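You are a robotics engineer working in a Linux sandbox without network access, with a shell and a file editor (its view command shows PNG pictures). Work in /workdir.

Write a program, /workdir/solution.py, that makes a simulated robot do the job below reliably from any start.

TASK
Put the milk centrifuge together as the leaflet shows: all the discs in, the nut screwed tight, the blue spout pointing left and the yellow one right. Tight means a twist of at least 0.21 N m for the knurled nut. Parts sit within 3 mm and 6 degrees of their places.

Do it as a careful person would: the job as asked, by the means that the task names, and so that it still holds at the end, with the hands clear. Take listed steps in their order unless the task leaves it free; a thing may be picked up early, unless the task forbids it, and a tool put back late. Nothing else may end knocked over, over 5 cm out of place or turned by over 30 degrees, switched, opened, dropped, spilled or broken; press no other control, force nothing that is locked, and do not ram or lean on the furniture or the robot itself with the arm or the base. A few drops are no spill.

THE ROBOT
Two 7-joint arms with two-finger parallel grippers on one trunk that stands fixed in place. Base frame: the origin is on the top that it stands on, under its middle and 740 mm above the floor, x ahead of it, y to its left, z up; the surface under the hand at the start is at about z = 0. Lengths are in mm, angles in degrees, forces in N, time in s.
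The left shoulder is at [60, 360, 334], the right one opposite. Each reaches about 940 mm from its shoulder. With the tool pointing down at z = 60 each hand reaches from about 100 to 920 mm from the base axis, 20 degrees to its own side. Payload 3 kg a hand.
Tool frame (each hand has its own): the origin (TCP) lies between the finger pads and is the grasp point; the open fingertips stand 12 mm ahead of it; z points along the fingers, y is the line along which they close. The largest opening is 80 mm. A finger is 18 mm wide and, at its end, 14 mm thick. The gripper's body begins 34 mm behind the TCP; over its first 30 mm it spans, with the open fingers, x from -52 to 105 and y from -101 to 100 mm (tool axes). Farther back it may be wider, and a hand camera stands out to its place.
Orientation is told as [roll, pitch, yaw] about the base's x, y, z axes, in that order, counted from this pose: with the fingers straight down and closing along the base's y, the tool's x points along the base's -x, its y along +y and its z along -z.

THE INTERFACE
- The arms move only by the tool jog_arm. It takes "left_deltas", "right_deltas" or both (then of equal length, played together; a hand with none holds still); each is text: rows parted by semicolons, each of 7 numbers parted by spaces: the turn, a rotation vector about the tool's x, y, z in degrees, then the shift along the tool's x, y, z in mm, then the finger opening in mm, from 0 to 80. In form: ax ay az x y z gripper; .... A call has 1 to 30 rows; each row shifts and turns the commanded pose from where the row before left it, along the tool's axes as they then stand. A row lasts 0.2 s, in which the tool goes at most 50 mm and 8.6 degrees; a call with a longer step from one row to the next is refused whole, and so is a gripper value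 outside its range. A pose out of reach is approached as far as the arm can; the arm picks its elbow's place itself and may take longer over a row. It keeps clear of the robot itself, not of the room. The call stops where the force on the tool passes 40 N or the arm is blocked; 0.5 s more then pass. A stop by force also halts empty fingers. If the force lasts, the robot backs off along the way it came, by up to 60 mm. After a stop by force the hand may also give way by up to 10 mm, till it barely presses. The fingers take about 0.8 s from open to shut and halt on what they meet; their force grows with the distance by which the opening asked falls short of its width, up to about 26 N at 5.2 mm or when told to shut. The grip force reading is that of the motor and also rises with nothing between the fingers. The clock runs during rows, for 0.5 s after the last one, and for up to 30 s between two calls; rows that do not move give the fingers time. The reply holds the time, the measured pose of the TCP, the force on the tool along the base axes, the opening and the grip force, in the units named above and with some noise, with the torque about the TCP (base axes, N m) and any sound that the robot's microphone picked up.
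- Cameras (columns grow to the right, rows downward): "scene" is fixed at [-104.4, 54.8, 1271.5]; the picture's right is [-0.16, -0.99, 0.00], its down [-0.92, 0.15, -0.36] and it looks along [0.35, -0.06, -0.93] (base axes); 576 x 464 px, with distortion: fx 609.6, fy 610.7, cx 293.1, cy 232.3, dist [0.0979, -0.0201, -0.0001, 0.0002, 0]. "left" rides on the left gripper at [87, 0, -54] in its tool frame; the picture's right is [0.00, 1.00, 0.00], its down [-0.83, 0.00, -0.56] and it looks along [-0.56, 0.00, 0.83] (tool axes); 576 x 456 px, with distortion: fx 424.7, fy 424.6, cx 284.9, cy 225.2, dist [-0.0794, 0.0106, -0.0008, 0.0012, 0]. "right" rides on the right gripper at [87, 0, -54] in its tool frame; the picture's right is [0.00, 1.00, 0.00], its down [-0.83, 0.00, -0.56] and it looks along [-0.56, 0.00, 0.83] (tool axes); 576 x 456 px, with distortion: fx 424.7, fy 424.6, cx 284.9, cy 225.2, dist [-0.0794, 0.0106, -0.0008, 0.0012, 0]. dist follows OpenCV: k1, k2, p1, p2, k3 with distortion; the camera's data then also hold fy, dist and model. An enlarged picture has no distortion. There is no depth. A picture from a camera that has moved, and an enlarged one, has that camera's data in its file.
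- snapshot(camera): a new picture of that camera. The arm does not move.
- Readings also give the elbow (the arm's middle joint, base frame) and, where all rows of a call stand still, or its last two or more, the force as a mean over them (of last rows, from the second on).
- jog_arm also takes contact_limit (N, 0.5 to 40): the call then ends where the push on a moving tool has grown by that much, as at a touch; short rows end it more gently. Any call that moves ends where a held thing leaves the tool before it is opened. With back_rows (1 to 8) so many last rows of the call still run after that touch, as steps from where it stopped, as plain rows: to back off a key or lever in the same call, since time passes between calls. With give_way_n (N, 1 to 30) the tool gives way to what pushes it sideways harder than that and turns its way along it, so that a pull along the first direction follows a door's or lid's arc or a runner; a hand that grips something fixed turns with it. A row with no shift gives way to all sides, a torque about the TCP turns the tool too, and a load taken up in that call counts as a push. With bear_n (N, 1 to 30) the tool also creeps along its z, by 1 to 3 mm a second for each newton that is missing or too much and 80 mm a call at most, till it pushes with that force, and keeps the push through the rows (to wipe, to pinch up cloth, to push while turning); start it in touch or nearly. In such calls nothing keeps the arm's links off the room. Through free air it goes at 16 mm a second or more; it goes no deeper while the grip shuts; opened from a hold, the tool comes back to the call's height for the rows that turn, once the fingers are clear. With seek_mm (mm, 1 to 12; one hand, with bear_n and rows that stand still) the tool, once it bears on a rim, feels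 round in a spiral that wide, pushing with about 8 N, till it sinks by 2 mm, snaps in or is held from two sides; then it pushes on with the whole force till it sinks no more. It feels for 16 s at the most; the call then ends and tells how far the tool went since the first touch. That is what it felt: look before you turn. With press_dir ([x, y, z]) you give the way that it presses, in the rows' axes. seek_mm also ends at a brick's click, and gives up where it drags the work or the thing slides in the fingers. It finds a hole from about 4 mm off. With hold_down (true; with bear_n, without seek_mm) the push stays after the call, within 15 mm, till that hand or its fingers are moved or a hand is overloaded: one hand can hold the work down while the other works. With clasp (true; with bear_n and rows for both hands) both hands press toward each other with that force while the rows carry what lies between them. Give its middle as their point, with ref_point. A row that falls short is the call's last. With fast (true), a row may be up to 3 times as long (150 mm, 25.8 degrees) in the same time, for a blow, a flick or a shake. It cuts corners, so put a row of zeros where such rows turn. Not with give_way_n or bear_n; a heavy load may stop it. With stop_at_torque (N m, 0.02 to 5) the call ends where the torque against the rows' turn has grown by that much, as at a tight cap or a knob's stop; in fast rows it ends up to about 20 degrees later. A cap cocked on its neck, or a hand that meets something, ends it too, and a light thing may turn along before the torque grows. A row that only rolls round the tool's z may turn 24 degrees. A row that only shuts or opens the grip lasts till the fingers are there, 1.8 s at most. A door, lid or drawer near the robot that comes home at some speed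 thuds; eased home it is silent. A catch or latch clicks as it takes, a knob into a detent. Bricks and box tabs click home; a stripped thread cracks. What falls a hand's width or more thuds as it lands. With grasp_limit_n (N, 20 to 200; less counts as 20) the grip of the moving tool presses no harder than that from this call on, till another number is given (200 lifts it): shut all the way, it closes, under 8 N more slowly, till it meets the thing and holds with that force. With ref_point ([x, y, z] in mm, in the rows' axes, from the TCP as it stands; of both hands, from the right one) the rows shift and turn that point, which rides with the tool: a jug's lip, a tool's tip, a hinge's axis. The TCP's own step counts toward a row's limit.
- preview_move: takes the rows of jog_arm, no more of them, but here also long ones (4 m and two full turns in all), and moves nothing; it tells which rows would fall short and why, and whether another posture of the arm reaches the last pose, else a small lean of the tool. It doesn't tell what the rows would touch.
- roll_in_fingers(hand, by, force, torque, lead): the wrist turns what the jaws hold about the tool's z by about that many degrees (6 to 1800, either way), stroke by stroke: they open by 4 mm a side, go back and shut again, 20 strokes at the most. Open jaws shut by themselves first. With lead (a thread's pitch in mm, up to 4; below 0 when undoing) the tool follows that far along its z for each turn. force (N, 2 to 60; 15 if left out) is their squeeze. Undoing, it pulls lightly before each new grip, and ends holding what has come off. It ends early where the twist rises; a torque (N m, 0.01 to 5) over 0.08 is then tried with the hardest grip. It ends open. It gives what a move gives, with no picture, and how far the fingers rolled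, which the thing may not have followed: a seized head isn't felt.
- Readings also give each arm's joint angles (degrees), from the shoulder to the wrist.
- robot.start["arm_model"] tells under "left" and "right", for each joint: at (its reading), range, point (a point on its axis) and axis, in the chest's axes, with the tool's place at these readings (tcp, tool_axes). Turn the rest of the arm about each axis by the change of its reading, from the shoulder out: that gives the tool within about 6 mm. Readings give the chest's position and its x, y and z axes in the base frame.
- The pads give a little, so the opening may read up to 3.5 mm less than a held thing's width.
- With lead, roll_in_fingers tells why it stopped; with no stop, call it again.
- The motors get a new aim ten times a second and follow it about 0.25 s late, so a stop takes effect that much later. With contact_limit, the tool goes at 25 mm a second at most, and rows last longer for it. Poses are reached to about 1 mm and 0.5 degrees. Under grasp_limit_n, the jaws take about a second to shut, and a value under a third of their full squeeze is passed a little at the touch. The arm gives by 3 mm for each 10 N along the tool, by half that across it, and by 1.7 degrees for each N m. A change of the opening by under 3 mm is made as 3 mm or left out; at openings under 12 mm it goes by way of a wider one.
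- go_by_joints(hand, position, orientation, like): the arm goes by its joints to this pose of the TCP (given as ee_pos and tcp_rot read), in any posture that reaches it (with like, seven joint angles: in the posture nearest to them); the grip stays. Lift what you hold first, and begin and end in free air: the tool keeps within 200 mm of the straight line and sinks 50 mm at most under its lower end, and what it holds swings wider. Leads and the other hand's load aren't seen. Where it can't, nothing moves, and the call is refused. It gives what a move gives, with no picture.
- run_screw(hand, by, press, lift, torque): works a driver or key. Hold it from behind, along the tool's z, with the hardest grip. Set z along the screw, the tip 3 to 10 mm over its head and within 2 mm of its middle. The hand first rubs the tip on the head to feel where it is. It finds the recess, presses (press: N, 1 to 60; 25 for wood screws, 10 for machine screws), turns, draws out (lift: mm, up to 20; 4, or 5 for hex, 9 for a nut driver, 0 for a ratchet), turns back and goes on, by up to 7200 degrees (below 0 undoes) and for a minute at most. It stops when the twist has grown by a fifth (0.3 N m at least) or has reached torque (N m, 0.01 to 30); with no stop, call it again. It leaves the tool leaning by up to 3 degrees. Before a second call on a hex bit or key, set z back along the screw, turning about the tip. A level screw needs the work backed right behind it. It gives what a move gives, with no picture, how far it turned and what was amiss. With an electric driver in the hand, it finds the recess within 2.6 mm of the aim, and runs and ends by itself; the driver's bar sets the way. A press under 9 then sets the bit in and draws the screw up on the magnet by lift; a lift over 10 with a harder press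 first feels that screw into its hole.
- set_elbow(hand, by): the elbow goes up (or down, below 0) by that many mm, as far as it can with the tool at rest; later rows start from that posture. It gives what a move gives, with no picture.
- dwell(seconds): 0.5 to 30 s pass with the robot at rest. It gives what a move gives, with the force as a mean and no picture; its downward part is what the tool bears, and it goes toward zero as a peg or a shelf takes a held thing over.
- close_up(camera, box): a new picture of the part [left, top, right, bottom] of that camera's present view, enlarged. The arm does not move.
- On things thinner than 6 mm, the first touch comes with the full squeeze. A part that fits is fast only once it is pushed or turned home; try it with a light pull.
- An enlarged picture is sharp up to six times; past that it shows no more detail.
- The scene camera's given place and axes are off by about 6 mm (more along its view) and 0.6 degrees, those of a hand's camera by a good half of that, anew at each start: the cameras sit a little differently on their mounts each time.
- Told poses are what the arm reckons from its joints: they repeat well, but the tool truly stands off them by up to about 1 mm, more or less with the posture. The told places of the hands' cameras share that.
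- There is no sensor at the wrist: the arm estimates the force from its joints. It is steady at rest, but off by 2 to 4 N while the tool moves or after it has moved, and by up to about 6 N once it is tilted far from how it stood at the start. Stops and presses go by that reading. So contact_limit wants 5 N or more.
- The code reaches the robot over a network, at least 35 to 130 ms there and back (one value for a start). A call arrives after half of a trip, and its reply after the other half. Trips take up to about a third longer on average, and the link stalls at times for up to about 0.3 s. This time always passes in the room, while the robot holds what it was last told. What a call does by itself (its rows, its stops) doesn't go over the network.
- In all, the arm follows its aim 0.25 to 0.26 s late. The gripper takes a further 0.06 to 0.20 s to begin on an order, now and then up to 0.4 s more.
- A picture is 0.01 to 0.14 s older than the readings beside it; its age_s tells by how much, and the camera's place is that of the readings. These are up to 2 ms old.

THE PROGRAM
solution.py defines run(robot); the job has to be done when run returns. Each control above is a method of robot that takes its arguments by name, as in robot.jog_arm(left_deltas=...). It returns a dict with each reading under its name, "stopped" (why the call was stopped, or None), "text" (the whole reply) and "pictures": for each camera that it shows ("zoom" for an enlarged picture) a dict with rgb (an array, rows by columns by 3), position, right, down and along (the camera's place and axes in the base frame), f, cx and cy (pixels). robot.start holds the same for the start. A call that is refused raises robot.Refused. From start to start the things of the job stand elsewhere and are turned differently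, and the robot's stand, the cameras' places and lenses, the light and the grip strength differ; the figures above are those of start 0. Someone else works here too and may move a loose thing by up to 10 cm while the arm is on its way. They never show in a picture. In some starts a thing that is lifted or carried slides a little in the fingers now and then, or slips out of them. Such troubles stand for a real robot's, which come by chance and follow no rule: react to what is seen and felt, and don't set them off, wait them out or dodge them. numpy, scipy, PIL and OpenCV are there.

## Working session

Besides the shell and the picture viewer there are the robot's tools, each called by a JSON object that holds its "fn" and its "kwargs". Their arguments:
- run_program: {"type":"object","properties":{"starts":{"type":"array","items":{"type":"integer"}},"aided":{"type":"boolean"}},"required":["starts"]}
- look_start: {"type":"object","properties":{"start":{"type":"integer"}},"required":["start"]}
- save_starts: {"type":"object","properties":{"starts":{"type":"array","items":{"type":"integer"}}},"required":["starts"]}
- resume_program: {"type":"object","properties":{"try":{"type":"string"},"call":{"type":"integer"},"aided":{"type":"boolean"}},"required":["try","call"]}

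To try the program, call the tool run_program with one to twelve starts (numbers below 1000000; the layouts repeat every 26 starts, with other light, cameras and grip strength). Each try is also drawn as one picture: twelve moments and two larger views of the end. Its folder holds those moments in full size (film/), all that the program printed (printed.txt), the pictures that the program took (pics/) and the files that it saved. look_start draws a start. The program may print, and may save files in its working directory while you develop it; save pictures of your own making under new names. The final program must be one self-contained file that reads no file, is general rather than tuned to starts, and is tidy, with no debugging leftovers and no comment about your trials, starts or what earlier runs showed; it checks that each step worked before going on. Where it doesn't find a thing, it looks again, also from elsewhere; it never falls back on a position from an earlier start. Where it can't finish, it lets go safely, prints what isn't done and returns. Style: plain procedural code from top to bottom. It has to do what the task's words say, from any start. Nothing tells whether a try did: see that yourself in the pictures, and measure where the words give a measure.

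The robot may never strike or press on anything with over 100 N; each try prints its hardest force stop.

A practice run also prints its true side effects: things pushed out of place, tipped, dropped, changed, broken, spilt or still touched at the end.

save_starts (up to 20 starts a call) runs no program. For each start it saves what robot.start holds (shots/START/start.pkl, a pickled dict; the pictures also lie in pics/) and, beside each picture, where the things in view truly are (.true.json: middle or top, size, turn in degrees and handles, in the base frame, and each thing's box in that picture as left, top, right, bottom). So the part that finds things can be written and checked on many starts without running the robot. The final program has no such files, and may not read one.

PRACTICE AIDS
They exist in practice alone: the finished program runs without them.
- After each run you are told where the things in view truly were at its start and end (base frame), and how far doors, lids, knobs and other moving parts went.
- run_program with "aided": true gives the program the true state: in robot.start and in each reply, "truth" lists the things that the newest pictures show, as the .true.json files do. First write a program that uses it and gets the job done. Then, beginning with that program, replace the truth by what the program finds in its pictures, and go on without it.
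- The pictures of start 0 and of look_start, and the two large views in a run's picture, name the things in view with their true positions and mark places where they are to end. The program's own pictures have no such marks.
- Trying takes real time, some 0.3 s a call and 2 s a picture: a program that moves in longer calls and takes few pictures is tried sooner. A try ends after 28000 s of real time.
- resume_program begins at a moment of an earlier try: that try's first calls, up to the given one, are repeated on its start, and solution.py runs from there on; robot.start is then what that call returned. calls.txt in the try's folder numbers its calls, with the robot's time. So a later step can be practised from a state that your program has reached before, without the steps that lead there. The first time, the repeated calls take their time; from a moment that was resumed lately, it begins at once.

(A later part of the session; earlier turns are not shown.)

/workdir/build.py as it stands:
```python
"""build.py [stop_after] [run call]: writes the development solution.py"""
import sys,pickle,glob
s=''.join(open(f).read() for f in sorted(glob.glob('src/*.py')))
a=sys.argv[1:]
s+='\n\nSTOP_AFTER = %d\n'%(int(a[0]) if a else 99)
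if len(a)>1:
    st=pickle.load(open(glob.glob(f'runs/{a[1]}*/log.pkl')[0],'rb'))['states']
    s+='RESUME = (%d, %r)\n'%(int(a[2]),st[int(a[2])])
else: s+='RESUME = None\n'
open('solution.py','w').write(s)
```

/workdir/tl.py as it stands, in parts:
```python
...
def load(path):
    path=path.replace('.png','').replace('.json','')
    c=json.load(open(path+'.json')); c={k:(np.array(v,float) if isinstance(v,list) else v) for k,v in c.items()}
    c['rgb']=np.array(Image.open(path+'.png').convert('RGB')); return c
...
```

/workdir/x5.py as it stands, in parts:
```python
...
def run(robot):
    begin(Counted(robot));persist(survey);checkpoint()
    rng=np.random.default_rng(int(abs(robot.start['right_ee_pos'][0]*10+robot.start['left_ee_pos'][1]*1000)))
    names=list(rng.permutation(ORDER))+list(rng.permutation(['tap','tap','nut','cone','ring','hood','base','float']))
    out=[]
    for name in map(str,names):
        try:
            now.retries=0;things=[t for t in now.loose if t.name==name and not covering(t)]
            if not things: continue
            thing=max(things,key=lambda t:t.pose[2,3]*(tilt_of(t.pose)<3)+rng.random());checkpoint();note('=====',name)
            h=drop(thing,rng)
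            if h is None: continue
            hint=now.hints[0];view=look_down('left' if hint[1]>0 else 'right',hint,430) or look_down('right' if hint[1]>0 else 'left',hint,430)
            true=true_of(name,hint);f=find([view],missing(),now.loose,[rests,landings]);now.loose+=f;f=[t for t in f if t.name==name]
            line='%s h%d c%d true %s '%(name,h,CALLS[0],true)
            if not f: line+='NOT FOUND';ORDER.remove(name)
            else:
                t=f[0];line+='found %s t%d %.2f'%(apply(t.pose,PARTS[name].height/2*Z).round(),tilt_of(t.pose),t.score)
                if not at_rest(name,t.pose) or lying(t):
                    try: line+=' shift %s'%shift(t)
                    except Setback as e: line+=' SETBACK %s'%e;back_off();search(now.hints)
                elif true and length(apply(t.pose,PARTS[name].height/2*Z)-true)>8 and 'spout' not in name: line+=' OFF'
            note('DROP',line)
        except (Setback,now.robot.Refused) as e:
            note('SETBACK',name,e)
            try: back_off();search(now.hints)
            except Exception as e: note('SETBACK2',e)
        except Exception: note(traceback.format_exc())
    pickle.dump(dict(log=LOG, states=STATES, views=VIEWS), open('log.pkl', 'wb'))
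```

```bash
cd /workdir && cat src/i_place.py
```

```text
# ---------------------------------------------------------------- putting in place

def stack_covers():
    return [(PARTS[thing.name], thing.pose) for thing in now.stack[:1] + now.stack[1:][-3:]]


def roll(hand, degrees, step, **options):
    """Rolls the tool about its z; gives why it was stopped, or None."""
    count = int(abs(degrees) / step) + 1
    return play(hand, [[0, 0, degrees / count, 0, 0, 0, now.opening[hand]]] * count, **options)


def turn_nut(hand, free):
    """One stroke, fast for as many degrees as the nut surely runs free.

    Gives how far it went, and whether the nut withstood a tight twist; it is then turned a little more.
    """
    start = tool(hand)

    def turned():
        return wrap(yaw_of(start) - yaw_of(tool(hand)) - STROKE / 2) + STROKE / 2

    if free > 20:
        jog(hand, raised(start, -1))
        roll(hand, min(free, STROKE), 22, stop_at_torque=2 * TIGHT)
    firm = turned() < STROKE - 40 and bool(roll(hand, STROKE - 15 - turned(), 8, stop_at_torque=TIGHT))
    if firm:
        note('   firm at', turned(), now.reading[hand + '_ft_torque'])
        roll(hand, 15, 4, stop_at_torque=2 * TIGHT)
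        note('   then', turned(), now.reading[hand + '_ft_torque'], width(hand))
    return turned(), firm


def start_thread(seat):
    """Turns the held nut onto the spindle until it withstands a light pull."""
    hand = now.held.hand
    for attempt in range(now.retries, now.retries + 3):
        insert(seat, 0.5 * (attempt > 1) * heading(137 * attempt))
        check_grip(look(hand), stack_covers())
        check_nut_level()
        turned, _ = turn_nut(hand, STROKE)
        start = tool(hand)
        play(hand, [[0, 0, 0, 0, 0, -1, 0]] * 5)
        note('pulled', (tool(hand) - start)[2, 3], now.reading[hand + '_force'])
        if tool(hand)[2, 3] < start[2, 3] + 2:
            play(hand, [[0, 0, 0, 0, 0, 1, 0]] * 4)
            return
        jog(hand, raised(start, 12), 3)
        roll(hand, -turned, 22)
    raise Setback('the nut does not take the thread')


def check_nut_level():
    if tilt_of(DOWN @ now.held.grip[:3, :3]) > 4:
        raise Setback('the nut has tipped in the fingers')


def tighten_nut():
    """Runs the nut down its thread, stroke by stroke, until it is tight.

    The twist's reading is noisy, so two fresh grips in a row must meet the twist at once.
    """
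    nut, withstood = now.stack[-1], 0
    hold, span, _ = next(grips(nut, 0))
    ease, q, seat, hand = max([(*placing(hand, 'nut', np.linalg.inv(hold)), hand) for hand in HANDS],
                              key=lambda option: option[0] + 20 * (apart(tool(option[3]), nut.pose) < 150))
    if ease == -np.inf:
        raise Setback('no hand can turn the nut')
    travel(hand, q)
    set_fingers(hand, span + 10)
    reckoned = nut.pose[2, 3] - seat[2, 3]
    for _ in range(22):
        view, guess = look(hand), raised(seat, max(reckoned, 0))
        T, support = locate([view], 'nut', guess, (1, 1, 1.5, 0, 0, 0), stack_covers()[:-1])
        note('nut', T[:3, 3] - seat[:3, 3], support, reckoned)
        remember(view, 'nut', T)
        seen = max((T if support > 0.15 else guess)[2, 3] - seat[2, 3], 0)
        nut.pose, reckoned = raised(seat, seen), seen if seen > 1.3 else reckoned
        settle(hand, nut.pose @ hold, 0.8)
        set_fingers(hand, 0)
        if abs(width(hand) - span) > 6:
            set_fingers(hand, span + 10)
            lose(now.stack.pop(), 'the nut is not on the spindle')
        turned, firm = turn_nut(hand, (reckoned - 1) * 360 / LEAD)
        set_fingers(hand, span + 10)
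        reckoned -= LEAD * turned / 360
        withstood = withstood + 1 if firm and turned < 45 and seen < 2 else 0
        if withstood == 2 or reckoned < -2.5:
            if withstood < 2:
                print('The fingers slip on the seated nut: it is as tight as the hardest grip makes it.')
            nut.pose = seat
            jog(hand, raised(tool(hand), 65), 10)
            return
        roll(hand, -turned, 22)
    raise Setback('the nut does not get tight')


def aim(view, seat):
    """The seat; for the nut, the float and the tap it is moved onto the axis of the part below."""
    held, under = now.held, now.stack[-1]
    covers = [(PARTS[held.name], view.tool @ held.grip)]
    T, support = locate([view], under.name, under.pose, (1, 1, 0.2, 0, 0, 0), covers)
    note('under', (T - now.machine)[:3, 3], support)
    if held.name in ('nut', 'float', 'tap') and support > 0.2:
        return pose([*T[:2, 3], seat[2, 3]], seat[:3, :3])
    return seat


def insert(seat, miss=0 * Z):
    """Lowers the held part onto its guide by touch; where it catches, it is tried a little aside."""
    held = now.held
    hand, name, how = held.hand, held.name, HANDLING[held.name]

    def at(height):
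        return pose(miss) @ raised(seat, height - seat[2, 3]) @ np.linalg.inv(held.grip)

    floor = lowest(name, held.grip, seat)
    top = max(how.entry + 5, floor + 5, 162 if name in ('base', 'hood') else 0)
    home = max(floor, how.entry if name == 'nut' else seat[2, 3])
    for attempt in range(8):
        settle(hand, at(top), 1)
        before, view = tool(hand) @ held.grip, look(hand)
        check_grip(view, stack_covers())
        if name == 'nut':
            check_nut_level()
        if attempt == 0:
            seat = aim(view, seat)
        else:
            # A part that has caught is tipped in the fingers, away from the side that it must go to.
            tipped = ((tool(hand) @ held.grip)[:3, 2] - before[:3, 2]) @ tool(hand)[:3, :3] * (1, 4, 0)
            note('   tipped', np.degrees(tipped))
            if length(tipped) > 0.03 and attempt < 4:
                miss = miss - 1.1 * unit(tool(hand)[:3, :3] @ tipped * (1, 1, 0))
            else:
                miss = 1.5 * heading(137 * attempt)
        settle(hand, at(top), 0.4)
        lower(hand, at(floor), 4)
        T = tool(hand) @ held.grip
        note('lowered', T[:3, 3] - seat[:3, 3], 'home', home - seat[2, 3], now.reading[hand + '_force'])
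        if T[2, 3] < home + 3:
            return
    raise Setback('the %s does not go in' % name)


def judge(views, name, seat):
    """The pose of a part that was let go over its seat, or None, and whether it sits right."""
    swivel = 3 * bool(PARTS[name].bars)
    T, support = locate(views, name, seat, (2, 2, 3, 2, 2, swivel), stack_covers())
    note('seated', name, (T - seat)[:3, 3], 'tilt', tilt_of(T), 'yaw', wrap(yaw_of(T) - yaw_of(seat)), support)
    remember(views[-1], name, T)
    level, level_support = locate(views, name, seat, (1.5, 1.5, 0.2, 0, 0, swivel), stack_covers())
    note('   level', (level - seat)[:3, 3], level_support)
    if level_support > (0.5 if name == 'tap' else 0.8) * support:
        T, support = level, level_support
    if support < 0.2:
        return None, False
    askew = abs(wrap(yaw_of(T) - yaw_of(seat))) if 'spout' in name else 0
    return T, apart(T, seat) < 5 and abs(T[2, 3] - seat[2, 3]) < 2.5 and tilt_of(T) < 4 and askew < 3.5


def inspect(hand, name, seat):
    """Judges a part from where the hand is and, if need be, from higher up as well."""
    view = look(hand)
    T, right = judge([view], name, seat)
    if not right:
        jog(hand, raised(tool(hand), 35))
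        T, right = judge([view, look(hand)], name, seat)
    return T, right


def look_at_tower(top):
    """Views from all round of the machine and what is on it, up to that height."""
    hand = min(HANDS, key=lambda hand: apart(tool(hand), now.machine))
    set_fingers(hand, 80)
    return look_round(hand, max(top - 150, 0))


def found_in_place(name):
    """Whether a part that was last seen over the machine sits right on it; it is then counted in.

    If it lies askew there, it is counted as a loose thing.
    """
    if name not in missing() or not any(length(hint - now.machine[:2, 3]) < 100 for hint in now.hints):
        return False
    seat = raised(seat_of(name), 9 if name == 'nut' else 0)
    now.loose.append(Record(name=name, pose=raised(seat, 15)))
    try:
        views = look_at_tower(seat[2, 3] + PARTS[name].height + 15)
    finally:
        now.loose.pop()
    T, right = judge(views, name, seat)
    if T is not None:
        (now.stack if right else now.loose).append(Record(name=name, pose=T))
    return right


def place():
    """Puts the held part in; if it does not sit right, it is taken up and put in again."""
    hand, name = now.held.hand, now.held.name
    ease, q, seat = placing(hand, name, now.held.grip)
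    note('place', name, q, ease)
    if ease == -np.inf:
        raise Setback('the %s cannot be put in with this grip' % name)
    travel(hand, q)
    check_grip(look(hand))
    if name == 'nut':
        start_thread(seat)
        now.stack.append(Record(name=name, pose=raised(seat, 8)))
        return release()
    for attempt in range(3):
        held = now.held
        insert(seat)
        release()
        T, right = inspect(hand, name, seat)
        note('RIGHT' if right else 'WRONG')
        if right:
            now.stack.append(Record(name=name, pose=T))
            return
        now.hints = [seat[:2, 3]]
        if attempt == 2 or T is None or name == 'tap' or T[2, 3] < lowest(name, held.grip, seat) - 1.5:
            break
        if not grasp(Record(name=name, pose=T), hand, held.grip, held.span):
            break
    raise Setback('the %s does not sit right' % name)


def over_tap():
    """Takes a hand over the tap in the tank; gives that hand, the grip and its width."""
    tap, options = now.stack[-1], []
    for hold, span, _ in grips(tap, 0):
        for hand in HANDS:
            ease, q = best_posture(hand, [raised(tap.pose @ hold, 65), tap.pose @ hold], obstacles([tap]))
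            options.append((ease + 20 * (apart(tool(hand), tap.pose) < 150), q, hand, hold, span))
    _, q, hand, hold, span = max(options, key=lambda option: option[0])
    travel(hand, q)
    set_fingers(hand, span + 20)
    tap.pose = locate([look(hand)], 'tap', tap.pose, (1.5, 1.5, 0.2, 0, 0, 1), stack_covers()[:-1])[0]
    return hand, np.linalg.inv(hold), span


def press_tap():
    """Pushes the tap home with the shut fingertips, until it is felt to sink no more."""
    hand, grip, _ = over_tap()
    tap, heights = now.stack[-1], []
    on_top = raised(tap.pose @ np.linalg.inv(grip), TAP_HOME - tap.pose[2, 3] + TAP_LENGTH - HANDLING['tap'].tips)
    set_fingers(hand, 0)
    for _ in range(4):
        settle(hand, raised(on_top, 15))
        jog(hand, raised(on_top, -6), 1.5, contact_limit=6)
        heights.append(tool(hand)[2, 3] - on_top[2, 3])
        note('touch', heights[-1], now.reading[hand + '_force'])
        sunk = len(heights) > 1 and (abs(heights[-1]) < 1 or heights[-2] - heights[-1] < 0.5)
        if not sunk:
            play(hand, still(hand, 6), bear_n=30)
            note('pressed', (tool(hand) - on_top)[:3, 3], now.reading[hand + '_force'], width(hand))
        jog(hand, raised(tool(hand), 50 if sunk else 20))
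        if sunk:
            break
    if abs(heights[-1]) > 2.5:
        raise Setback('the tap does not go home')
    tap.pose[2, 3] = TAP_HOME


def centre_tower():
    """The tiers have some play on each other; by the tap, they are drawn onto the machine's axis."""
    tank, tap = now.stack[-2:]
    for attempt in range(3):
        views = look_at_tower(TAP_HOME + TAP_LENGTH)
        T, support = locate(views, 'tank', tank.pose, (1.5, 1.5, 0.5, 0, 0, 0), [(PARTS['tap'], tap.pose)])
        note('tower', len(views), (T - now.machine)[:3, 3], support, [locate([v], 'tank', T, (1.5, 1.5, 0.2, 0, 0, 0), [(PARTS['tap'], tap.pose)])[0][:2, 3] - now.machine[:2, 3] for v in views])
        if support > 0.2 and apart(T, now.machine) < 1 + 0.5 * attempt:
            return
        if support > 0.2 and attempt < 2:
            hand, grip, span = over_tap()
            if grasp(tap, hand, grip, span):
                tap.pose[:2, 3] += now.machine[:2, 3] - T[:2, 3]
                with suppress(Setback, now.robot.Refused):
                    settle(hand, pose([*(tap.pose - tool(hand) @ now.held.grip)[:2, 3], 0]) @ tool(hand), 0.4)
                release()
    raise Setback('the tank is not seen on the axis of the machine')


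# ---------------------------------------------------------------- the whole job

def assemble(name):
    threaded = name == now.stack[-1].name == 'nut'
    if not threaded and not found_in_place(name):
        if name in ('base', 'hood', 'blue spout', 'yellow spout', 'chamber', 'tank'):
            make_room(name)
        fetch(name)
        place()
    if name == 'nut':
        tighten_nut()


def back_off():
    """After a setback: draws the hands up, and puts down what is still held."""
    for hand in HANDS:
        rise = 50 if tool(hand)[2, 3] < 300 else 0
        if now.held and now.held.hand == hand and apart(tool(hand) @ now.held.grip, now.machine) < 20:
            rise = max(rise, 170 - (tool(hand) @ now.held.grip)[2, 3])
        if rise:
            jog(hand, raised(tool(hand), rise), 8)
    if now.held:
        hand = now.held.hand
        if empty(hand):
            now.held, now.hints = None, [tool(hand)[:2, 3]]
        else:
            put_aside()


def persist(step, *arguments):
    """Does a step, anew after each setback; says whether it came off."""
    for now.retries in range(7):
        try:
            if now.retries:
                back_off()
            step(*arguments)
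            return True
        except (Setback, now.robot.Refused) as trouble:
            note('SETBACK', trouble)
            print('Setback: %s.' % trouble)
    return False


def let_go():
    """Sets down what is still held: on a free spot if it can, or else on whatever is below."""
    with suppress(Setback, now.robot.Refused):
        back_off()
    if now.held:
        hand = now.held.hand
        with suppress(now.robot.Refused):
            lower(hand, raised(tool(hand), -(tool(hand) @ now.held.grip)[2, 3]), 5)
            release()


def begin(robot):
    now.robot, now.reading, now.dice = robot, dict(robot.start), np.random.default_rng(0)
    now.offsets = {hand: np.zeros(3) for hand in HANDS}
    now.limits = np.array(robot.start['arm_model']['right']['range'], float)
    now.mounts = {hand: np.linalg.inv(tool(hand)) @ told_pose(robot.start['pictures'][hand]) for hand in HANDS}
    now.corrections = {hand: np.eye(4) for hand in HANDS}
    now.opening = {hand: 80 for hand in HANDS}
    now.table, now.held, now.retries = {}, None, 0
    now.loose, now.stack, now.hints, now.mistaken = [], [], [], []


def do_the_job():
    """Goes through the steps in their order; gives what is left undone."""
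    last_steps = ['pressing the tap home', 'centring the tank']
    if not persist(survey):
        return ORDER + last_steps
    for index, name in enumerate(ORDER):
        if not persist(assemble, name):
            return ORDER[index:] + last_steps
    if not persist(press_tap):
        return last_steps
    if not persist(centre_tower):
        return last_steps[1:]
    return []


def run(robot):
    begin(robot)
    undone = do_the_job()
    if undone:
        let_go()
    for hand in HANDS:
        with suppress(Setback, robot.Refused):
            rest(hand)
    print('Not done: %s.' % ', '.join(undone) if undone else 'The centrifuge is put together.')
```

```bash
cd /workdir && ls runs | tail -12; ls shots | head -30; python3 - <<'E'
import json,glob
f=sorted(glob.glob('shots/0/**/*scene*.true.json',recursive=True))[0]
d=json.load(open(f))
d=d if isinstance(d,list) else d
print(type(d))
for t in (d if isinstance(d,list) else d.get('things',d)):
    print(t)
E
grep -h "DROP\|SETBACK" runs/033*/notes.txt | cut -c1-200
```

```text
031_start0
031_start15
031_start19
031_start6
032_start27
032_start35
032_start36
032_start37
033_start27
033_start35
033_start36
033_start37
0
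1
10
11
12
13
14
15
16
17
18
19
2
3
4
5
6
7
8
9
<class 'dict'>
{'name': 'bowl base', 'centre': [509.0, 10.0, 28.0], 'size': [72.0, 72.0, 56.0], 'yaw': 114.0, 'tilt': 0, 'foot_top_z': [0.0, 56.0], 'box': [256, 171, 288, 200]}
{'name': 'rubber ring', 'centre': [609.0, 452.0, 4.0], 'size': [71.0, 71.0, 8.0], 'yaw': 42.0, 'tilt': 0, 'foot_top_z': [0.0, 8.0], 'box': [61, 160, 90, 189]}
{'name': 'feed cone', 'centre': [534.0, 328.0, 24.0], 'size': [56.0, 56.0, 48.0], 'yaw': -1.0, 'tilt': 0, 'foot_top_z': [0.0, 48.0], 'box': [119, 182, 144, 208]}
{'name': 'cone disc', 'centre': [215.0, 288.0, 7.0], 'size': [58.0, 58.0, 13.0], 'yaw': 165.0, 'tilt': 0, 'foot_top_z': [0.0, 13.0], 'box': [147, 318, 175, 346]}
{'name': 'cone disc', 'centre': [299.0, 231.0, 25.0], 'size': [58.0, 58.0, 13.0], 'yaw': -90.0, 'tilt': 0, 'foot_top_z': [18.0, 32.0], 'box': [169, 273, 197, 300]}
{'name': 'cone disc', 'centre': [299.0, 149.0, 25.0], 'size': [58.0, 58.0, 13.0], 'yaw': -90.0, 'tilt': 0, 'foot_top_z': [18.0, 32.0], 'box': [208, 267, 236, 293]}
{'name': 'cone disc', 'centre': [259.0, 22.0, 11.0], 'size': [58.0, 58.0, 13.0], 'yaw': 141.0, 'tilt': 9, 'foot_top_z': [0.0, 22.0], 'box': [271, 276, 297, 304]}
{'name': 'cone disc', 'centre': [381.0, 313.0, 25.0], 'size': [58.0, 58.0, 13.0], 'yaw': -90.0, 'tilt': 0, 'foot_top_z': [18.0, 32.0], 'box': [128, 243, 155, 269]}
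{'name': 'cone disc', 'centre': [381.0, 231.0, 25.0], 'size': [58.0, 58.0, 13.0], 'yaw': -90.0, 'tilt': 0, 'foot_top_z': [18.0, 32.0], 'box': [166, 237, 193, 263]}
{'name': 'cone disc', 'centre': [381.0, 149.0, 25.0], 'size': [58.0, 58.0, 13.0], 'yaw': -90.0, 'tilt': 0, 'foot_top_z': [18.0, 32.0], 'box': [204, 231, 231, 257]}
{'name': 'brass top disc', 'centre': [397.0, -3.0, 11.0], 'size': [58.0, 58.0, 22.0], 'yaw': -42.0, 'tilt': 0, 'foot_top_z': [0.0, 22.0], 'box': [272, 218, 299, 243]}
{'name': 'bowl hood', 'centre': [558.0, 218.0, 26.0], 'size': [72.0, 72.0, 52.0], 'yaw': -132.0, 'tilt': 0, 'foot_top_z': [0.0, 52.0], 'box': [161, 160, 195, 194]}
{'name': 'skim milk spout', 'centre': [207.0, -313.0, 26.0], 'size': [153.0, 97.0, 52.0], 'yaw': -69.0, 'tilt': 0, 'foot_top_z': [0.0, 52.0], 'box': [412, 254, 484, 309]}
{'name': 'cream spout', 'centre': [205.0, -540.0, 19.0], 'size': [153.0, 97.0, 38.0], 'yaw': -143.0, 'tilt': 0, 'foot_top_z': [0.0, 38.0], 'box': [515, 239, 569, 283]}
{'name': 'float chamber', 'centre': [445.0, -184.0, 21.0], 'size': [97.0, 97.0, 42.0], 'yaw': -143.0, 'tilt': 0, 'foot_top_z': [0.0, 42.0], 'box': [340, 171, 385, 217]}
{'name': 'red float', 'centre': [616.0, -504.0, 8.0], 'size': [50.0, 50.0, 16.0], 'yaw': 138.0, 'tilt': 0, 'foot_top_z': [0.0, 16.0]}
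148|230|353 DROP nut h78 c148 true None found [ 190. -608.    7.] t0 0.52
298|423|572 DROP tank h85 c298 true None found [ 469. -413.   36.] t0 0.40
318|453|614 DROP tap h105 c318 true None found [ 598. -515.   34.] t0 0.49
474|687|872 DROP tap h56 c474 true None found [ 602. -516.   34.] t0 0.56
494|724|926 DROP tap h66 c494 true None found [ 597. -501.   34.] t0 0.50
517|776|983 DROP nut h54 c517 true None found [ 195. -616.    7.] t0 0.53
106|170|269 DROP tank h48 c81 true None found [ 579. -390.   40.] t0 0.40 shift True
212|308|442 DROP nut h69 c212 true None found [ 416. -452.    7.] t0 0.45
275|390|530 DROP tap h50 c275 true None found [573.  88.  34.] t0 0.60
540|746|929 DROP nut h102 c540 true None found [ 398. -405.    7.] t0 0.47
116|183|278 SETBACK float the float is not where it was
130|219|322 DROP tap h75 c130 true None found [ 521. -206.   34.] t0 0.54
161|273|384 SETBACK chamber the chamber is not where it was
213|380|510 SETBACK float something has been moved
282|485|617 DROP nut h74 c282 true None found [ 250. -400.    7.] t0 0.51
436|701|857 DROP tank h37 c411 true None found [ 565. -392.   40.] t0 0.41 shift True
549|874|1045 DROP nut h107 c549 true None found [ 244. -390.    7.] t0 0.49
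570|904|1086 DROP tap h33 c570 true None found [ 519. -207.   34.] t0 0.42
612|976|1161 DROP tap h57 c612 true None found [ 523. -205.   34.] t0 0.37
```

```bash
cd /workdir && cat sm.sh lab.py t46.py t27.py; grep -n "=====\|SETBACK" runs/031_start19/notes.txt | tail -20; python3 -c "
import pickle;print(sorted(pickle.load(open('runs/031_start19/log.pkl','rb'))['states']))"
```

```text
#!/bin/bash
# short account of a run
grep -E "SETBACK|WRONG|SOUND|firm|aside|end gaps|make room|moved|search|tipped|touch|pulled|pressed|tower|calibrated|STOPPED|Traceback|Error" runs/$1/notes.txt | grep -v "torque grew" | cut -c1-${2:-150}
"""offline access to logged runs, with all of the sources loaded"""
import pickle,time,sys,json,glob,os
from PIL import Image
import tl
for f in sorted(glob.glob('src/*.py')):
    if 'z_dev' not in f: exec(compile(open(f).read(),f,'exec'))
np.set_printoptions(precision=1,suppress=True,linewidth=190)
def note(*a): pass
def remember(*a): pass
def eye_of(view): return view.eye if hasattr(view,'eye') else view.told@now.corrections[view.camera]
RUNS={0:'010_start0',**{s:f'015_start{s}' for s in (1,2,3,4)},**{s:f'016_start{s}' for s in range(6,18)}}
import functools
@functools.lru_cache(None)
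def log_of(run): return pickle.load(open(f'runs/{run}/log.pkl','rb'))
def load_state(run,call=None):
    st=log_of(run)['states'];vars(now).update(dict(hints=[],mistaken=[],retries=0));vars(now).update(pickle.loads(st[min(st) if call is None else call]));now.offsets={h:np.zeros(3) for h in HANDS};return min(st) if call is None else call
def snaps(run):
    cs=[int(l.split()[0]) for l in open(f'runs/{run}/calls.txt') if 'snapshot' in l]
    fs=sorted(glob.glob(f'runs/{run}/pics/*.png'),key=lambda f:int(f.split('/')[-1].split('_')[0]))[3:]
    return dict(zip(cs[::-1],fs[::-1]))
def view_at(run,call,w=80,S=None):
    f=(S or snaps(run))[call];h=f.split('_')[-1][:-4];now.reading[h+'_width']=w
    pic=tl.load(f);pl=[e['place'] for e in log_of(run).get('views',[]) if e['call']==call and 'place' in e]
    now.reading[h+'_ee_pos']=pl[0] if pl else (told_pose(pic)@np.linalg.inv(now.mounts[h]))[:3,3]
    v=view_of(h,pic);v.eye=v.told@now.corrections[h];v.call=call;return v
def survey_views(run):
    c=load_state(run);S=snaps(run);vs=[view_at(run,k,80,S) for k in sorted(S) if k<=c]
    return [v for v in vs if v.told[2,3]>500][1:]
def overlay(view,items,scale=1,crop=None,covers=(),colour=(255,0,255)):
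    im=np.clip(view.rgb,0,255).astype(np.uint8)
    im=cv2.resize(im,None,fx=scale,fy=scale,interpolation=cv2.INTER_CUBIC);ps=[]
    for name,T in items:
        Tc=np.linalg.inv(eye_of(view))@T
        p,n=seen_edges(view,PARTS[name],Tc,covers)
        if not len(p): continue
        for u in (pixels(view,apply(Tc,p))+0.5)*scale-0.5:
            ps.append(u);cv2.circle(im,(int(round(u[0])),int(round(u[1]))),0 if scale>=3 or scale<1 else 1,colour,-1)
    if crop and ps:
        c=(np.min(ps,0)+np.max(ps,0))/2;x0=int(np.clip(c[0]-crop/2,0,im.shape[1]-crop));y0=int(np.clip(c[1]-crop/2,0,im.shape[0]-crop));im=im[y0:y0+crop,x0:x0+crop]
    return np.ascontiguousarray(im)
from lab import *
import lab
run='031_start19';L=log_of(run);W={e['call']:e['width'] for e in L['views']}
def at(c):
    load_state(run,max(k for k in L['states'] if k<=c));return view_at(run,c,W[c])
for c in (181,402,416,429,465):
    v=at(c);now.loose=[t for t in now.loose if t.name!='disc' or apart(t.pose,pose((440,230,0)))>20];now.mistaken=[];t0=time.time()
    f=find([v],['disc'],now.loose,[rests,landings]);print(c,[(apply(t.pose,7*Z),round(tilt_of(t.pose)),round(float(t.score),2)) for t in f],'%.1fs'%(time.time()-t0))
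    if c==465:
        v=at(473);th=f[0]
        lab.note=print
        measure(v,th,3);measure(v,th,1);print(apply(th.pose,7*Z))
        for p in pick_plans(th,obstacles(),True)[:4]: print(p.hand,p.pitch,p.ease,p.room,(th.pose@np.linalg.inv(p.grip))[2,:3])
from lab import *
run=sys.argv[1];S=snaps(run);ims=[]
for c in map(int,sys.argv[2:]):
    im=np.array(Image.open(S[c]).convert('RGB'));cv2.putText(im,str(c),(5,20),0,0.7,(255,0,255),2);ims.append(im)
while len(ims)%3 and len(ims)>2: ims.append(0*ims[0])
Image.fromarray(np.vstack([np.hstack(ims[k:k+3]) for k in range(0,len(ims),3)])).save('v/s.png')
120:178|241|393 SETBACK the disc does not come up
121:179|243|394 ===== disc
149:213|278|440 ===== disc
174:246|311|494 ===== disc
200:280|350|559 ===== disc
224:309|381|612 ===== disc
245:341|428|703 ===== disc
250:347|445|731 SETBACK the disc is not where it was
251:348|447|733 ===== disc
257:363|475|766 SETBACK the disc is not where it was
258:364|477|768 ===== disc
278:400|526|838 SETBACK something has been moved
279:400|526|838 ===== disc
285:413|548|862 SETBACK the disc is not where it was
286:414|550|864 ===== disc
292:424|568|886 SETBACK the disc is not where it was
293:425|570|888 ===== disc
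313:463|620|963 SETBACK something has been moved
314:463|620|963 ===== disc
320:473|638|985 SETBACK the disc is not where it was
[38, 67, 99, 131, 163, 179, 213, 246, 280, 309, 341, 348, 364, 400, 414, 425, 463]
```

```bash
cd /workdir && python3 - <<'E'
import json,glob
names=set()
for f in sorted(glob.glob('shots/[01]/**/*.true.json',recursive=True)):
    d=json.load(open(f))
    for t in d['things']: names.add((t['name'],tuple(t.keys())))
for n in sorted(names): print(n)
E
sed -n 100,135p runs/031_start19/notes.txt | cut -c1-220; grep -n "float is not\|chamber is not" -B14 runs/033_start36/notes.txt | cut -c1-200 | head -60
```

```text
('bowl base', ('name', 'centre', 'size', 'yaw', 'tilt', 'foot_top_z'))
('bowl base', ('name', 'centre', 'size', 'yaw', 'tilt', 'foot_top_z', 'box'))
('bowl hood', ('name', 'centre', 'size', 'yaw', 'tilt', 'foot_top_z'))
('bowl hood', ('name', 'centre', 'size', 'yaw', 'tilt', 'foot_top_z', 'box'))
('brass top disc', ('name', 'centre', 'size', 'yaw', 'tilt', 'foot_top_z'))
('brass top disc', ('name', 'centre', 'size', 'yaw', 'tilt', 'foot_top_z', 'box'))
('cone disc', ('name', 'centre', 'size', 'yaw', 'tilt', 'foot_top_z'))
('cone disc', ('name', 'centre', 'size', 'yaw', 'tilt', 'foot_top_z', 'box'))
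('cream spout', ('name', 'centre', 'size', 'yaw', 'tilt', 'foot_top_z'))
('cream spout', ('name', 'centre', 'size', 'yaw', 'tilt', 'foot_top_z', 'box'))
('feed cone', ('name', 'centre', 'size', 'yaw', 'tilt', 'foot_top_z'))
('feed cone', ('name', 'centre', 'size', 'yaw', 'tilt', 'foot_top_z', 'box'))
('float chamber', ('name', 'centre', 'size', 'yaw', 'tilt', 'foot_top_z'))
('float chamber', ('name', 'centre', 'size', 'yaw', 'tilt', 'foot_top_z', 'box'))
('red float', ('name', 'centre', 'size', 'yaw', 'tilt', 'foot_top_z'))
('red float', ('name', 'centre', 'size', 'yaw', 'tilt', 'foot_top_z', 'box'))
('rubber ring', ('name', 'centre', 'size', 'yaw', 'tilt', 'foot_top_z'))
('rubber ring', ('name', 'centre', 'size', 'yaw', 'tilt', 'foot_top_z', 'box'))
('skim milk spout', ('name', 'centre', 'size', 'yaw', 'tilt', 'foot_top_z'))
('skim milk spout', ('name', 'centre', 'size', 'yaw', 'tilt', 'foot_top_z', 'box'))
163|224|373 seated disc [ 1.1 -0.2 -0.6] tilt 0.33 yaw -0.00 0.57
163|224|373    level [ 1.  -0.3 -0.2] 0.55
163|224|373 RIGHT
163|224|373 ===== disc
165|227|377    review disc 0.67 0.22
165|227|377    review disc 0.70 0.20
165|227|377    review disc 0.70 0.14
165|227|377    review disc 0.70 0.21
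165|227|377    review disc 0.71 0.44
165|227|377    review brass disc 0.55 1.18
165|227|377 plan disc left [  8.5   5.8   9.1 157.1  -3.6  16.8  66. ] pitch 0 span 58 90.47 4.13
169|232|380 measured disc [433.8 235.5  17.1] [-1.4 -0.4  1.2] tilt 0.15 0.48
169|232|380    level [433.4 235.1  17.9] 0.41
171|232|382 measured disc [433.4 235.3  17.2] [-0.   0.2 -0.7] tilt 0.18 0.54
171|232|382    level [433.2 235.1  17.5] 0.49
174|236|385    lower  0.90
174|236|385 down [0.5 0.3 0.9] [-0.6, 0.2, 0.3]
175|238|387 shut 55.00 38.30 [-0.6, 0.2, 0.4]
176|238|388 gripped [ 0.4  0.1 11.8] [ 0.   0.2 -0.4] 0.52 free [-0.1 -0.   0.1] [ 0.  -0.1  0. ] 0.53
178|241|393 STOPPED jog_arm stopped in row 3 (left hand): the held thing left the tool; the commanded pose is now the measured one
178|241|393 SETBACK the disc does not come up
179|243|394 ===== disc
181|245|397 search [432.5 235.3] ['disc'] [('disc', array([445.7, 227.1,   3.5]), 0.38)]
183|248|401    review disc 0.67 0.84
183|248|401    review disc 0.70 0.92
183|248|401    review disc 0.69 0.85
183|248|401    review disc 0.67 0.80
183|248|401    review chamber 0.49 0.23
183|248|401    review brass disc 0.51 0.49
183|248|401    review disc 0.46 2.40
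183|248|401 plan disc left [ 26.    9.5   2.5 151.   -2.7  19.3  76. ] pitch 0 span 58 91.54 4.20
187|252|405 measured disc [434.2 153.5  17.1] [-1.3 -0.3  1.3] tilt 0.20 0.48
187|252|405    level [433.8 153.2  17.9] 0.42
189|253|407 measured disc [433.7 153.4  16.9] [-0.1  0.2 -1.1] tilt 0.16 0.54
189|253|407    level [433.4 153.1  17.3] 0.45
193|258|410    lower  0.25
69-  File "solution.py", line 1995, in run
70-    true=true_of(name,hint);f=find([view],missing(),now.loose,[rests,landings]);now.loose+=f;f=[t for t in f if t.name==name]
71-  File "solution.py", line 1964, in true_of
72-    ts=[t['middle'] for t in now.reading.get('truth',[]) if t['name']==TRUE[name]]
73-        ~^^^^^^^^^^
74-KeyError: 'middle'
75-
76-105|169|260 ===== float
77-108|174|266    review float 0.37 0.13
78-108|174|266 plan float right [ -19.1   20.   -35.7  141.1 -151.8  -25.1  -19. ] pitch 0 span 50 51.34 65.81
79-114|182|276 measured float [ 271.8 -592.3    0.3] [ 0.7 -0.   0.3] tilt 0.50 0.56
80-114|182|276    level [ 271.9 -592.3    0.2] 0.54
81-116|183|278 measured float [ 270.7 -591.8    1.8] [-1.2  0.5  1.6] tilt 0.25 0.04
82-116|183|278    level [ 270.5 -592.    -0. ] 0.03
83:116|183|278 SETBACK float the float is not where it was
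```

```bash
cd /workdir && grep -n "chamber is not" -B12 runs/033_start36/notes.txt | cut -c1-200; python3 t27.py 033_start36 108 114 116 $(grep snapshot runs/033_start36/calls.txt | awk '$1>150 && $1<=161{print $1}'); grep -i "moved\|someone" runs/033_start36/*.txt | head
```

```text
(no output)
```

View /workdir/v/s.png

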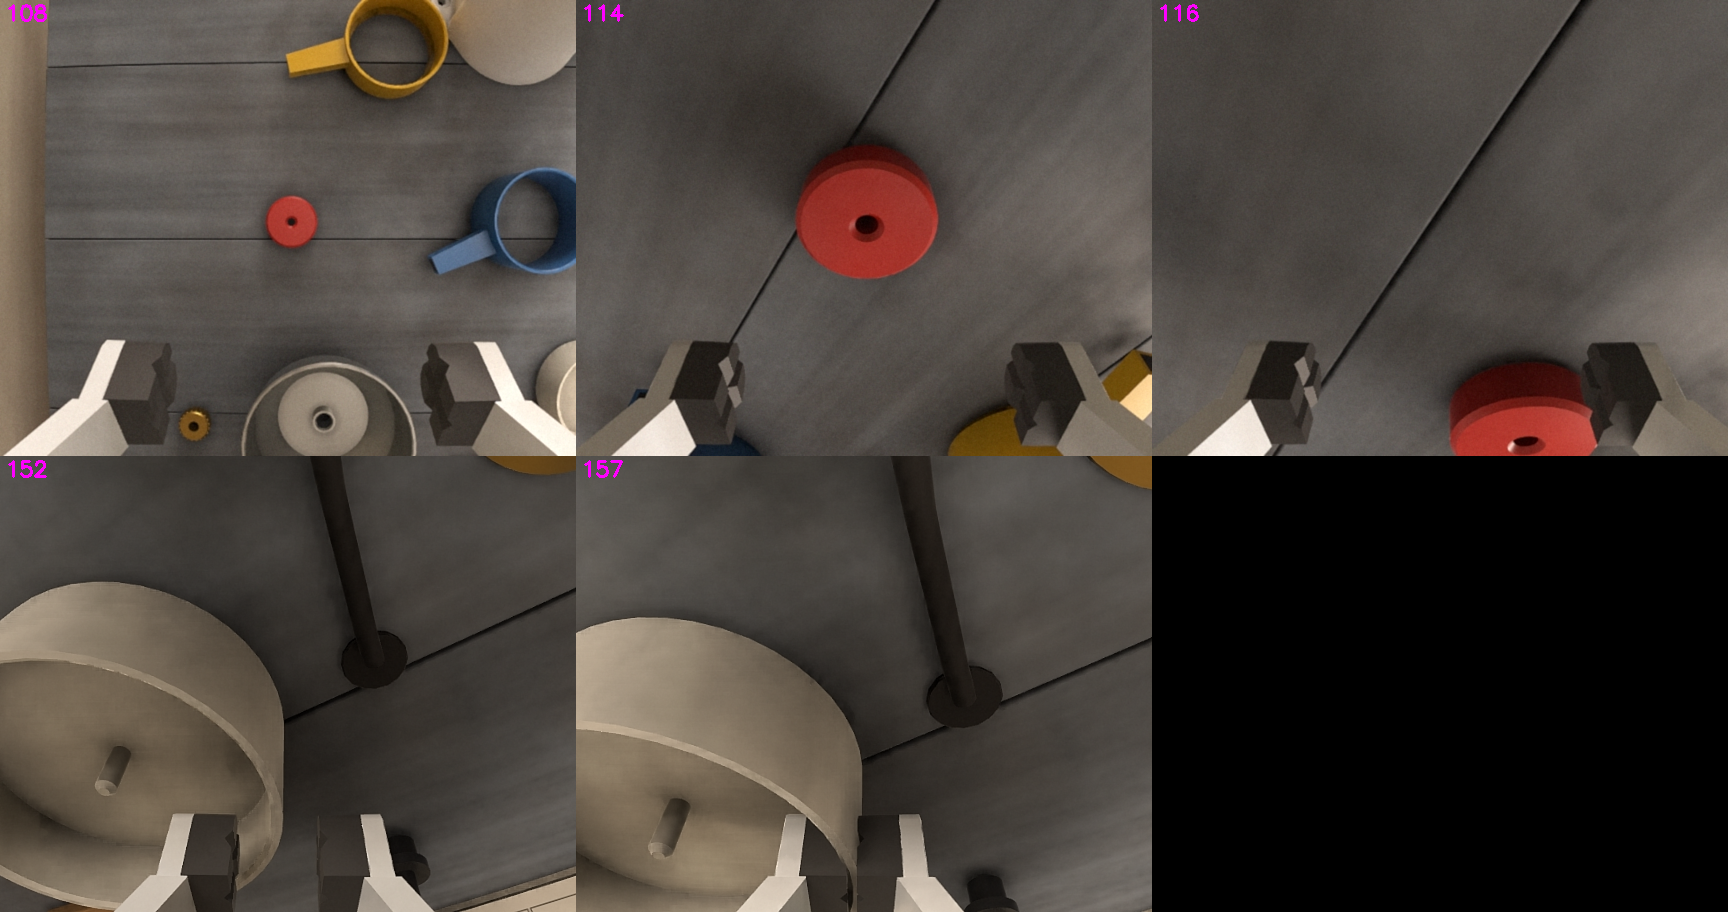

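```bash
cd /workdir && grep -n "chamber is not" -B8 runs/033_start37/notes.txt | cut -c1-200; python3 t27.py 033_start37 $(grep snapshot runs/033_start37/calls.txt | awk '$1>145 && $1<=170{print $1}' | head -6); python3 - <<'E'
import re
t=open('/workdir/runs/033_start37/printed.txt').read()
print(t[:500])
E
ls runs/033_start37
```

```text
108-152|260|368 ===== chamber
109-155|266|375    review chamber 0.38 0.63
110-155|266|375    review base 0.49 0.99
111-155|266|375 plan chamber right [ 22.9   7.1   6.2 151.2  -2.1  21.7   1. ] pitch 0 span 3.40 98.83 57.18
112-159|272|381 measured chamber [ 408.8 -107.5   -0.3] [ 0.3  1.5 -0.3] tilt 0.02 0.55
113-159|272|381    level [ 408.7 -107.5   -0.2] 0.55
114-161|273|384 measured chamber [ 409.2 -108.1   -0.2] [ 0.5 -0.6 -0. ] tilt 1.30 0.03
115-161|273|384    level [ 408.6 -108.4   -0. ] 0.03
116:161|273|384 SETBACK chamber the chamber is not where it was
627|1005|1191 SOUND heard: thud

calls.txt
film
film.png
log.pkl
notes.txt
pics
printed.txt
solution.py
```

View /workdir/v/s.png

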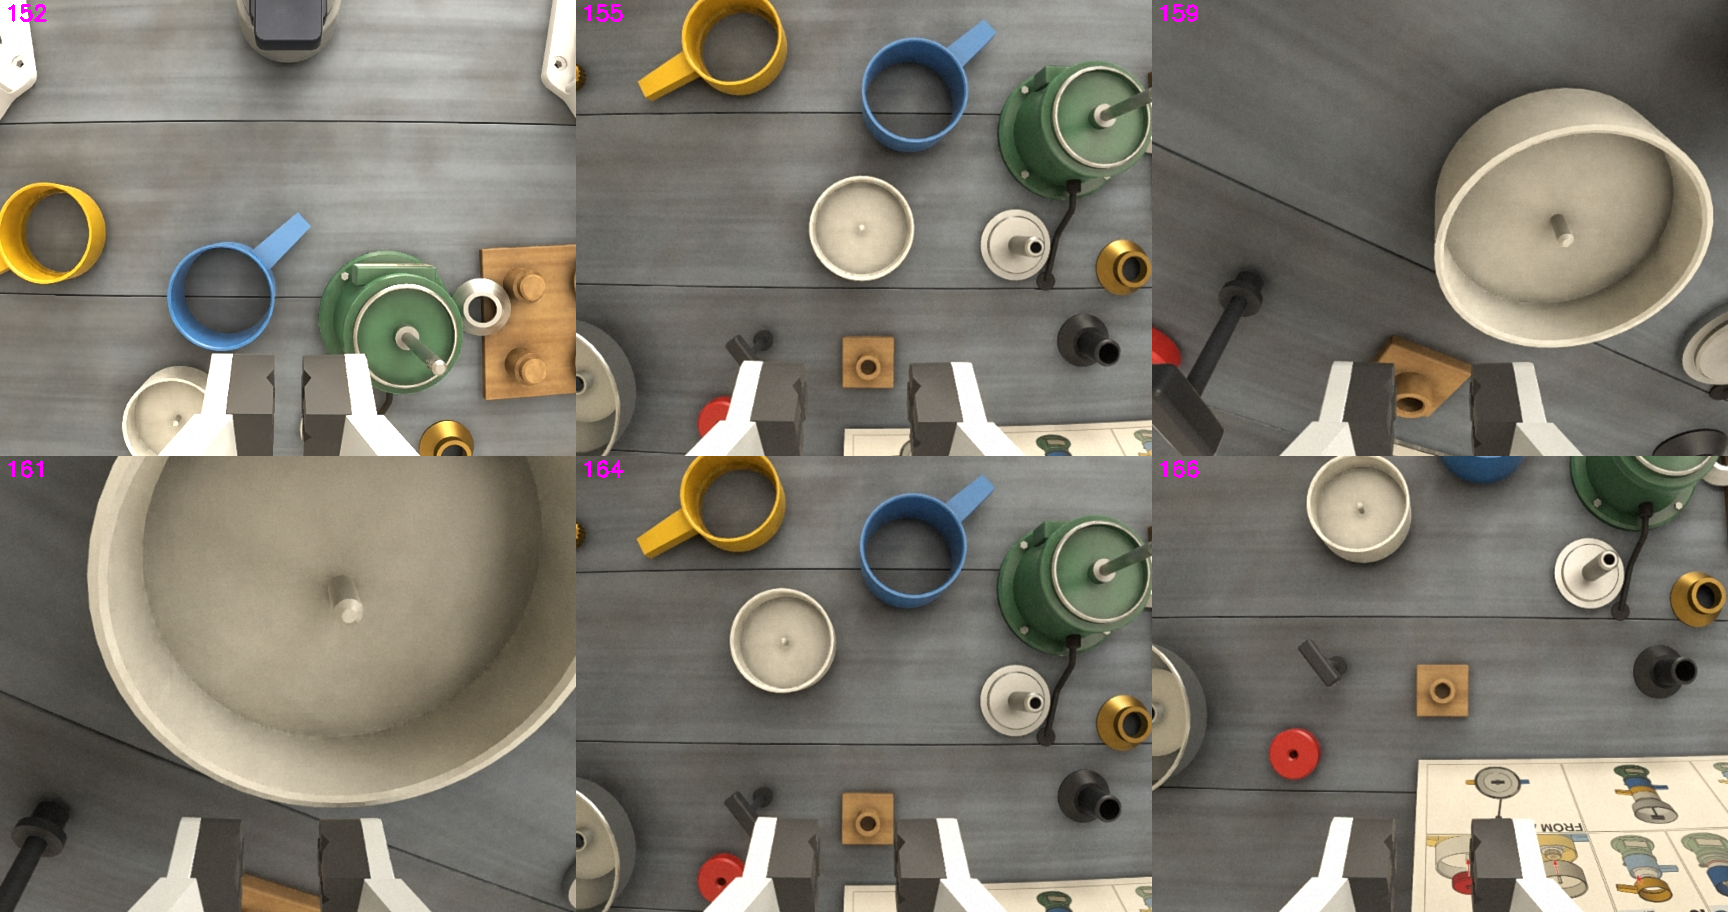

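```bash
cd /workdir && sed -i "s/ts=\[t\['middle'\]/ts=[t['centre']/" x5.py && python3 build.py 10 031_start19 179 && sed -n 176,181p runs/031_start19/calls.txt | cut -c1-120
```

```text
176 238.0 s snapshot
177 239.8 s jog_arm
178 241.0 s jog_arm
179 243.0 s jog_arm
180 245.3 s go_by_joints
181 245.4 s snapshot
```

{"fn": "resume_program", "kwargs": {"try": "031_start19", "call": 179}}

```text
start 19: the program ran to its end; ended at 449 s after 184 calls; force stops 0; side effects: none; picture: runs/034_start19/film.png
truly, at the start (base frame, mm): bowl base middle [546.0, 81.0, 28.0], turned -103.0 degrees; rubber ring middle [639.0, 324.0, 4.0], turned 11.0 degrees; feed cone middle [639.0, 146.0, 24.0], turned -87.0 degrees; cone disc middle [219.0, 272.0, 7.0], turned -18.0 degrees; cone disc middle [352.0, 235.0, 25.0], turned -90.0 degrees; cone disc middle [352.0, 153.0, 25.0], turned -90.0 degrees; cone disc middle [352.0, 71.0, 25.0], turned -90.0 degrees; cone disc middle [433.0, 318.0, 25.0], turned -90.0 degrees; cone disc middle [434.0, 236.0, 25.0], turned -90.0 degrees; cone disc middle [434.0, 154.0, 25.0], turned -90.0 degrees; brass top disc middle [434.0, 72.0, 29.0], turned -90.0 degrees; bowl hood middle [334.0, 436.0, 26.0], turned 180.0 degrees; skim milk spout middle [122.0, -191.0, 26.0], turned -11.0 degrees; cream spout middle [236.0, -428.0, 19.0], turned 175.0 degrees; float chamber middle [483.0, -58.0, 21.0], turned -6.0 degrees; red float middle [467.0, -625.0, 8.0], turned 81.0 degrees
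truly, at the end (base frame, mm): bowl base middle [310.0, -100.0, 110.0], turned -134.0 degrees; rubber ring middle [310.0, -100.0, 92.0], turned -20.0 degrees; feed cone middle [310.0, -100.0, 116.0], turned -176.0 degrees; cone disc middle [310.0, -100.0, 123.0], turned 103.0 degrees; cone disc middle [310.0, -100.0, 116.0], turned -150.0 degrees; cone disc middle [310.0, -100.0, 120.0], turned -150.0 degrees; cone disc middle [311.0, -100.0, 102.0], turned -119.0 degrees; cone disc middle [311.0, -100.0, 112.0], turned -150.0 degrees; cone disc middle [310.0, -100.0, 105.0], turned -120.0 degrees; cone disc middle [311.0, -100.0, 109.0], turned -120.0 degrees; brass top disc middle [434.0, 72.0, 29.0], turned -90.0 degrees; bowl hood middle [334.0, 436.0, 26.0], turned 180.0 degrees; skim milk spout middle [122.0, -191.0, 26.0], turned -11.0 degrees; float chamber middle [483.0, -58.0, 21.0], turned -6.0 degrees; red float middle [467.0, -625.0, 8.0], turned 81.0 degrees; milk bowl middle [460.0, -430.0, 36.0], turned -90.0 degrees
```

```bash
cd /workdir; cat runs/034_start19/printed.txt; grep -v review runs/034_start19/notes.txt | cut -c1-170 | head -48
```

```text
179|243|248 ===== disc
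181|245|252 search [432.5 235.3] ['disc'] [('disc', array([444.1, 227.4,  18. ]), 28, 0.44)]
183|249|256 plan disc left [ 15.2  16.1   7.9 135.9 -16.3  54.9  -9. ] pitch 0 span 58 88.88 2.90
187|253|261 measured disc [442.7 227.4  20.6] [-1.5  0.   2.6] tilt 29.43 0.51
189|254|262 measured disc [442.3 227.5  20.6] [-0.4  0.   0.1] tilt 29.37 0.52
192|257|266    lower  0.11
192|257|266 down [0.4 0.4 0.1] [-2.5, -0.9, 0.3]
193|259|268 shut 55.20 38.80 [-2.5, -0.9, 0.3]
194|259|269 gripped [ 0.1  0.2 10.6] [ 0.4  0.6 -0. ] 0.56 free [ 0. -0. -0.] [0.1 0.1 0. ] 0.57
197|262|275 in hand disc same 0.51 slid 0.51 [-0.  0.  0.] [-0.  0. -0.] 55.20 of 0.57
197|262|275 place disc [ 32.1   7.8  29.4 131.6  -5.6  41.7  -9. ] 55.12
200|266|283 in hand disc same 0.49 slid 0.49 [ 0. -0.  0.] [0.  0.1 0. ] 55.00 of 0.57
202|267|285 in hand disc same 0.47 slid 0.47 [ 0.1 -0.  -0.1] [ 0.1 -0.  -0. ] 55.00 of 0.57
202|267|285 under [ 0.9 -0.  94.7] 0.50
205|272|291    lower  0.90
205|272|291 lowered [ 0.3 -0.  18.6] home 17.66 [-1.2, -0.4, 1.4]
209|276|295 seated disc [ 0.3 -0.  -0.5] tilt 0.25 yaw 0.00 0.51
209|276|295    level [ 0.3  0.  -0.1] 0.49
209|276|295 RIGHT
209|276|295 ===== disc
211|278|299 plan disc left [ 26.    9.5   2.5 151.   -2.7  19.3  61. ] pitch 0 span 58 92.91 4.25
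215|282|303 measured disc [434.1 153.5  17. ] [-1.4 -0.3  1.2] tilt 0.19 0.47
215|282|303    level [433.6 153.2  17.9] 0.40
217|283|304 measured disc [433.9 153.3  17. ] [ 0.2  0.1 -0.9] tilt 0.11 0.54
217|283|304    level [433.6 153.2  17.4] 0.47
220|287|307    lower  0.07
220|287|307 down [ 0.  -0.1  0.1] [-0.5, -0.8, 0.2]
221|288|310 shut 56.70 39.30 [-0.4, -0.9, 0.3]
222|288|311 gripped [-0.   0.1 10.9] [-0.   0.1 -0.4] 0.52 free [-0.1 -0.   0.1] [ 0.1 -0.1  0. ] 0.53
225|291|316 in hand disc same 0.56 slid 0.56 [-0.1  0.   0.1] [-0.1  0.  -0. ] 56.70 of 0.53
225|291|316 place disc [ 33.    7.9  28.5 131.3  -5.4  42.2  66. ] 55.05
229|297|325 in hand disc same 0.49 slid 0.50 [-0.1  0.   0.1] [-0.2 -0.  -0. ] 56.70 of 0.53
231|299|327 in hand disc same 0.52 slid 0.52 [-0.1 -0.   0.1] [ 0.  -0.1  0. ] 56.70 of 0.53
231|299|327 under [-0.  -0.3 98.3] 0.51
237|306|336    lower  -0.10
237|306|336 lowered [ 0.3 -0.5 13.8] home 13.86 [-0.1, -1.1, 0.0]
241|310|340 seated disc [ 0.7  0.9 -0.7] tilt 0.38 yaw -0.00 0.57
241|310|340    level [ 0.6  0.9 -0.2] 0.53
241|310|340 RIGHT
241|310|340 ===== disc
243|313|345 plan disc left [ 16.3   3.8  -9.5 160.4   0.9  15.3  36. ] pitch 0 span 58 84.56 3.81
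247|317|348 measured disc [433.7 317.9  16.9] [-1.  -0.   1.5] tilt 0.23 0.47
247|317|348    level [433.2 317.6  17.9] 0.40
249|318|350 measured disc [433.3 317.7  17.1] [ 0.   0.1 -0.8] tilt 0.20 0.53
249|318|350    level [433.  317.6  17.5] 0.47
252|322|353    lower  -0.09
252|322|353 down [ 0.2  0.  -0.1] [-0.4, -0.4, 1.2]
253|323|355 shut 56.70 39.60 [-0.5, -0.4, 1.3]
```

```bash
cd /workdir && sed -i "s/+list(rng.permutation(\['tap','tap','nut','cone','ring','hood','base','float'\]))/+list(rng.permutation(['disc','disc','disc','brass disc','cone','ring','float']))/" x5.py && python3 build.py && cat x5.py >> solution.py && python3 -m py_compile solution.py
```

```text
(no output)
```

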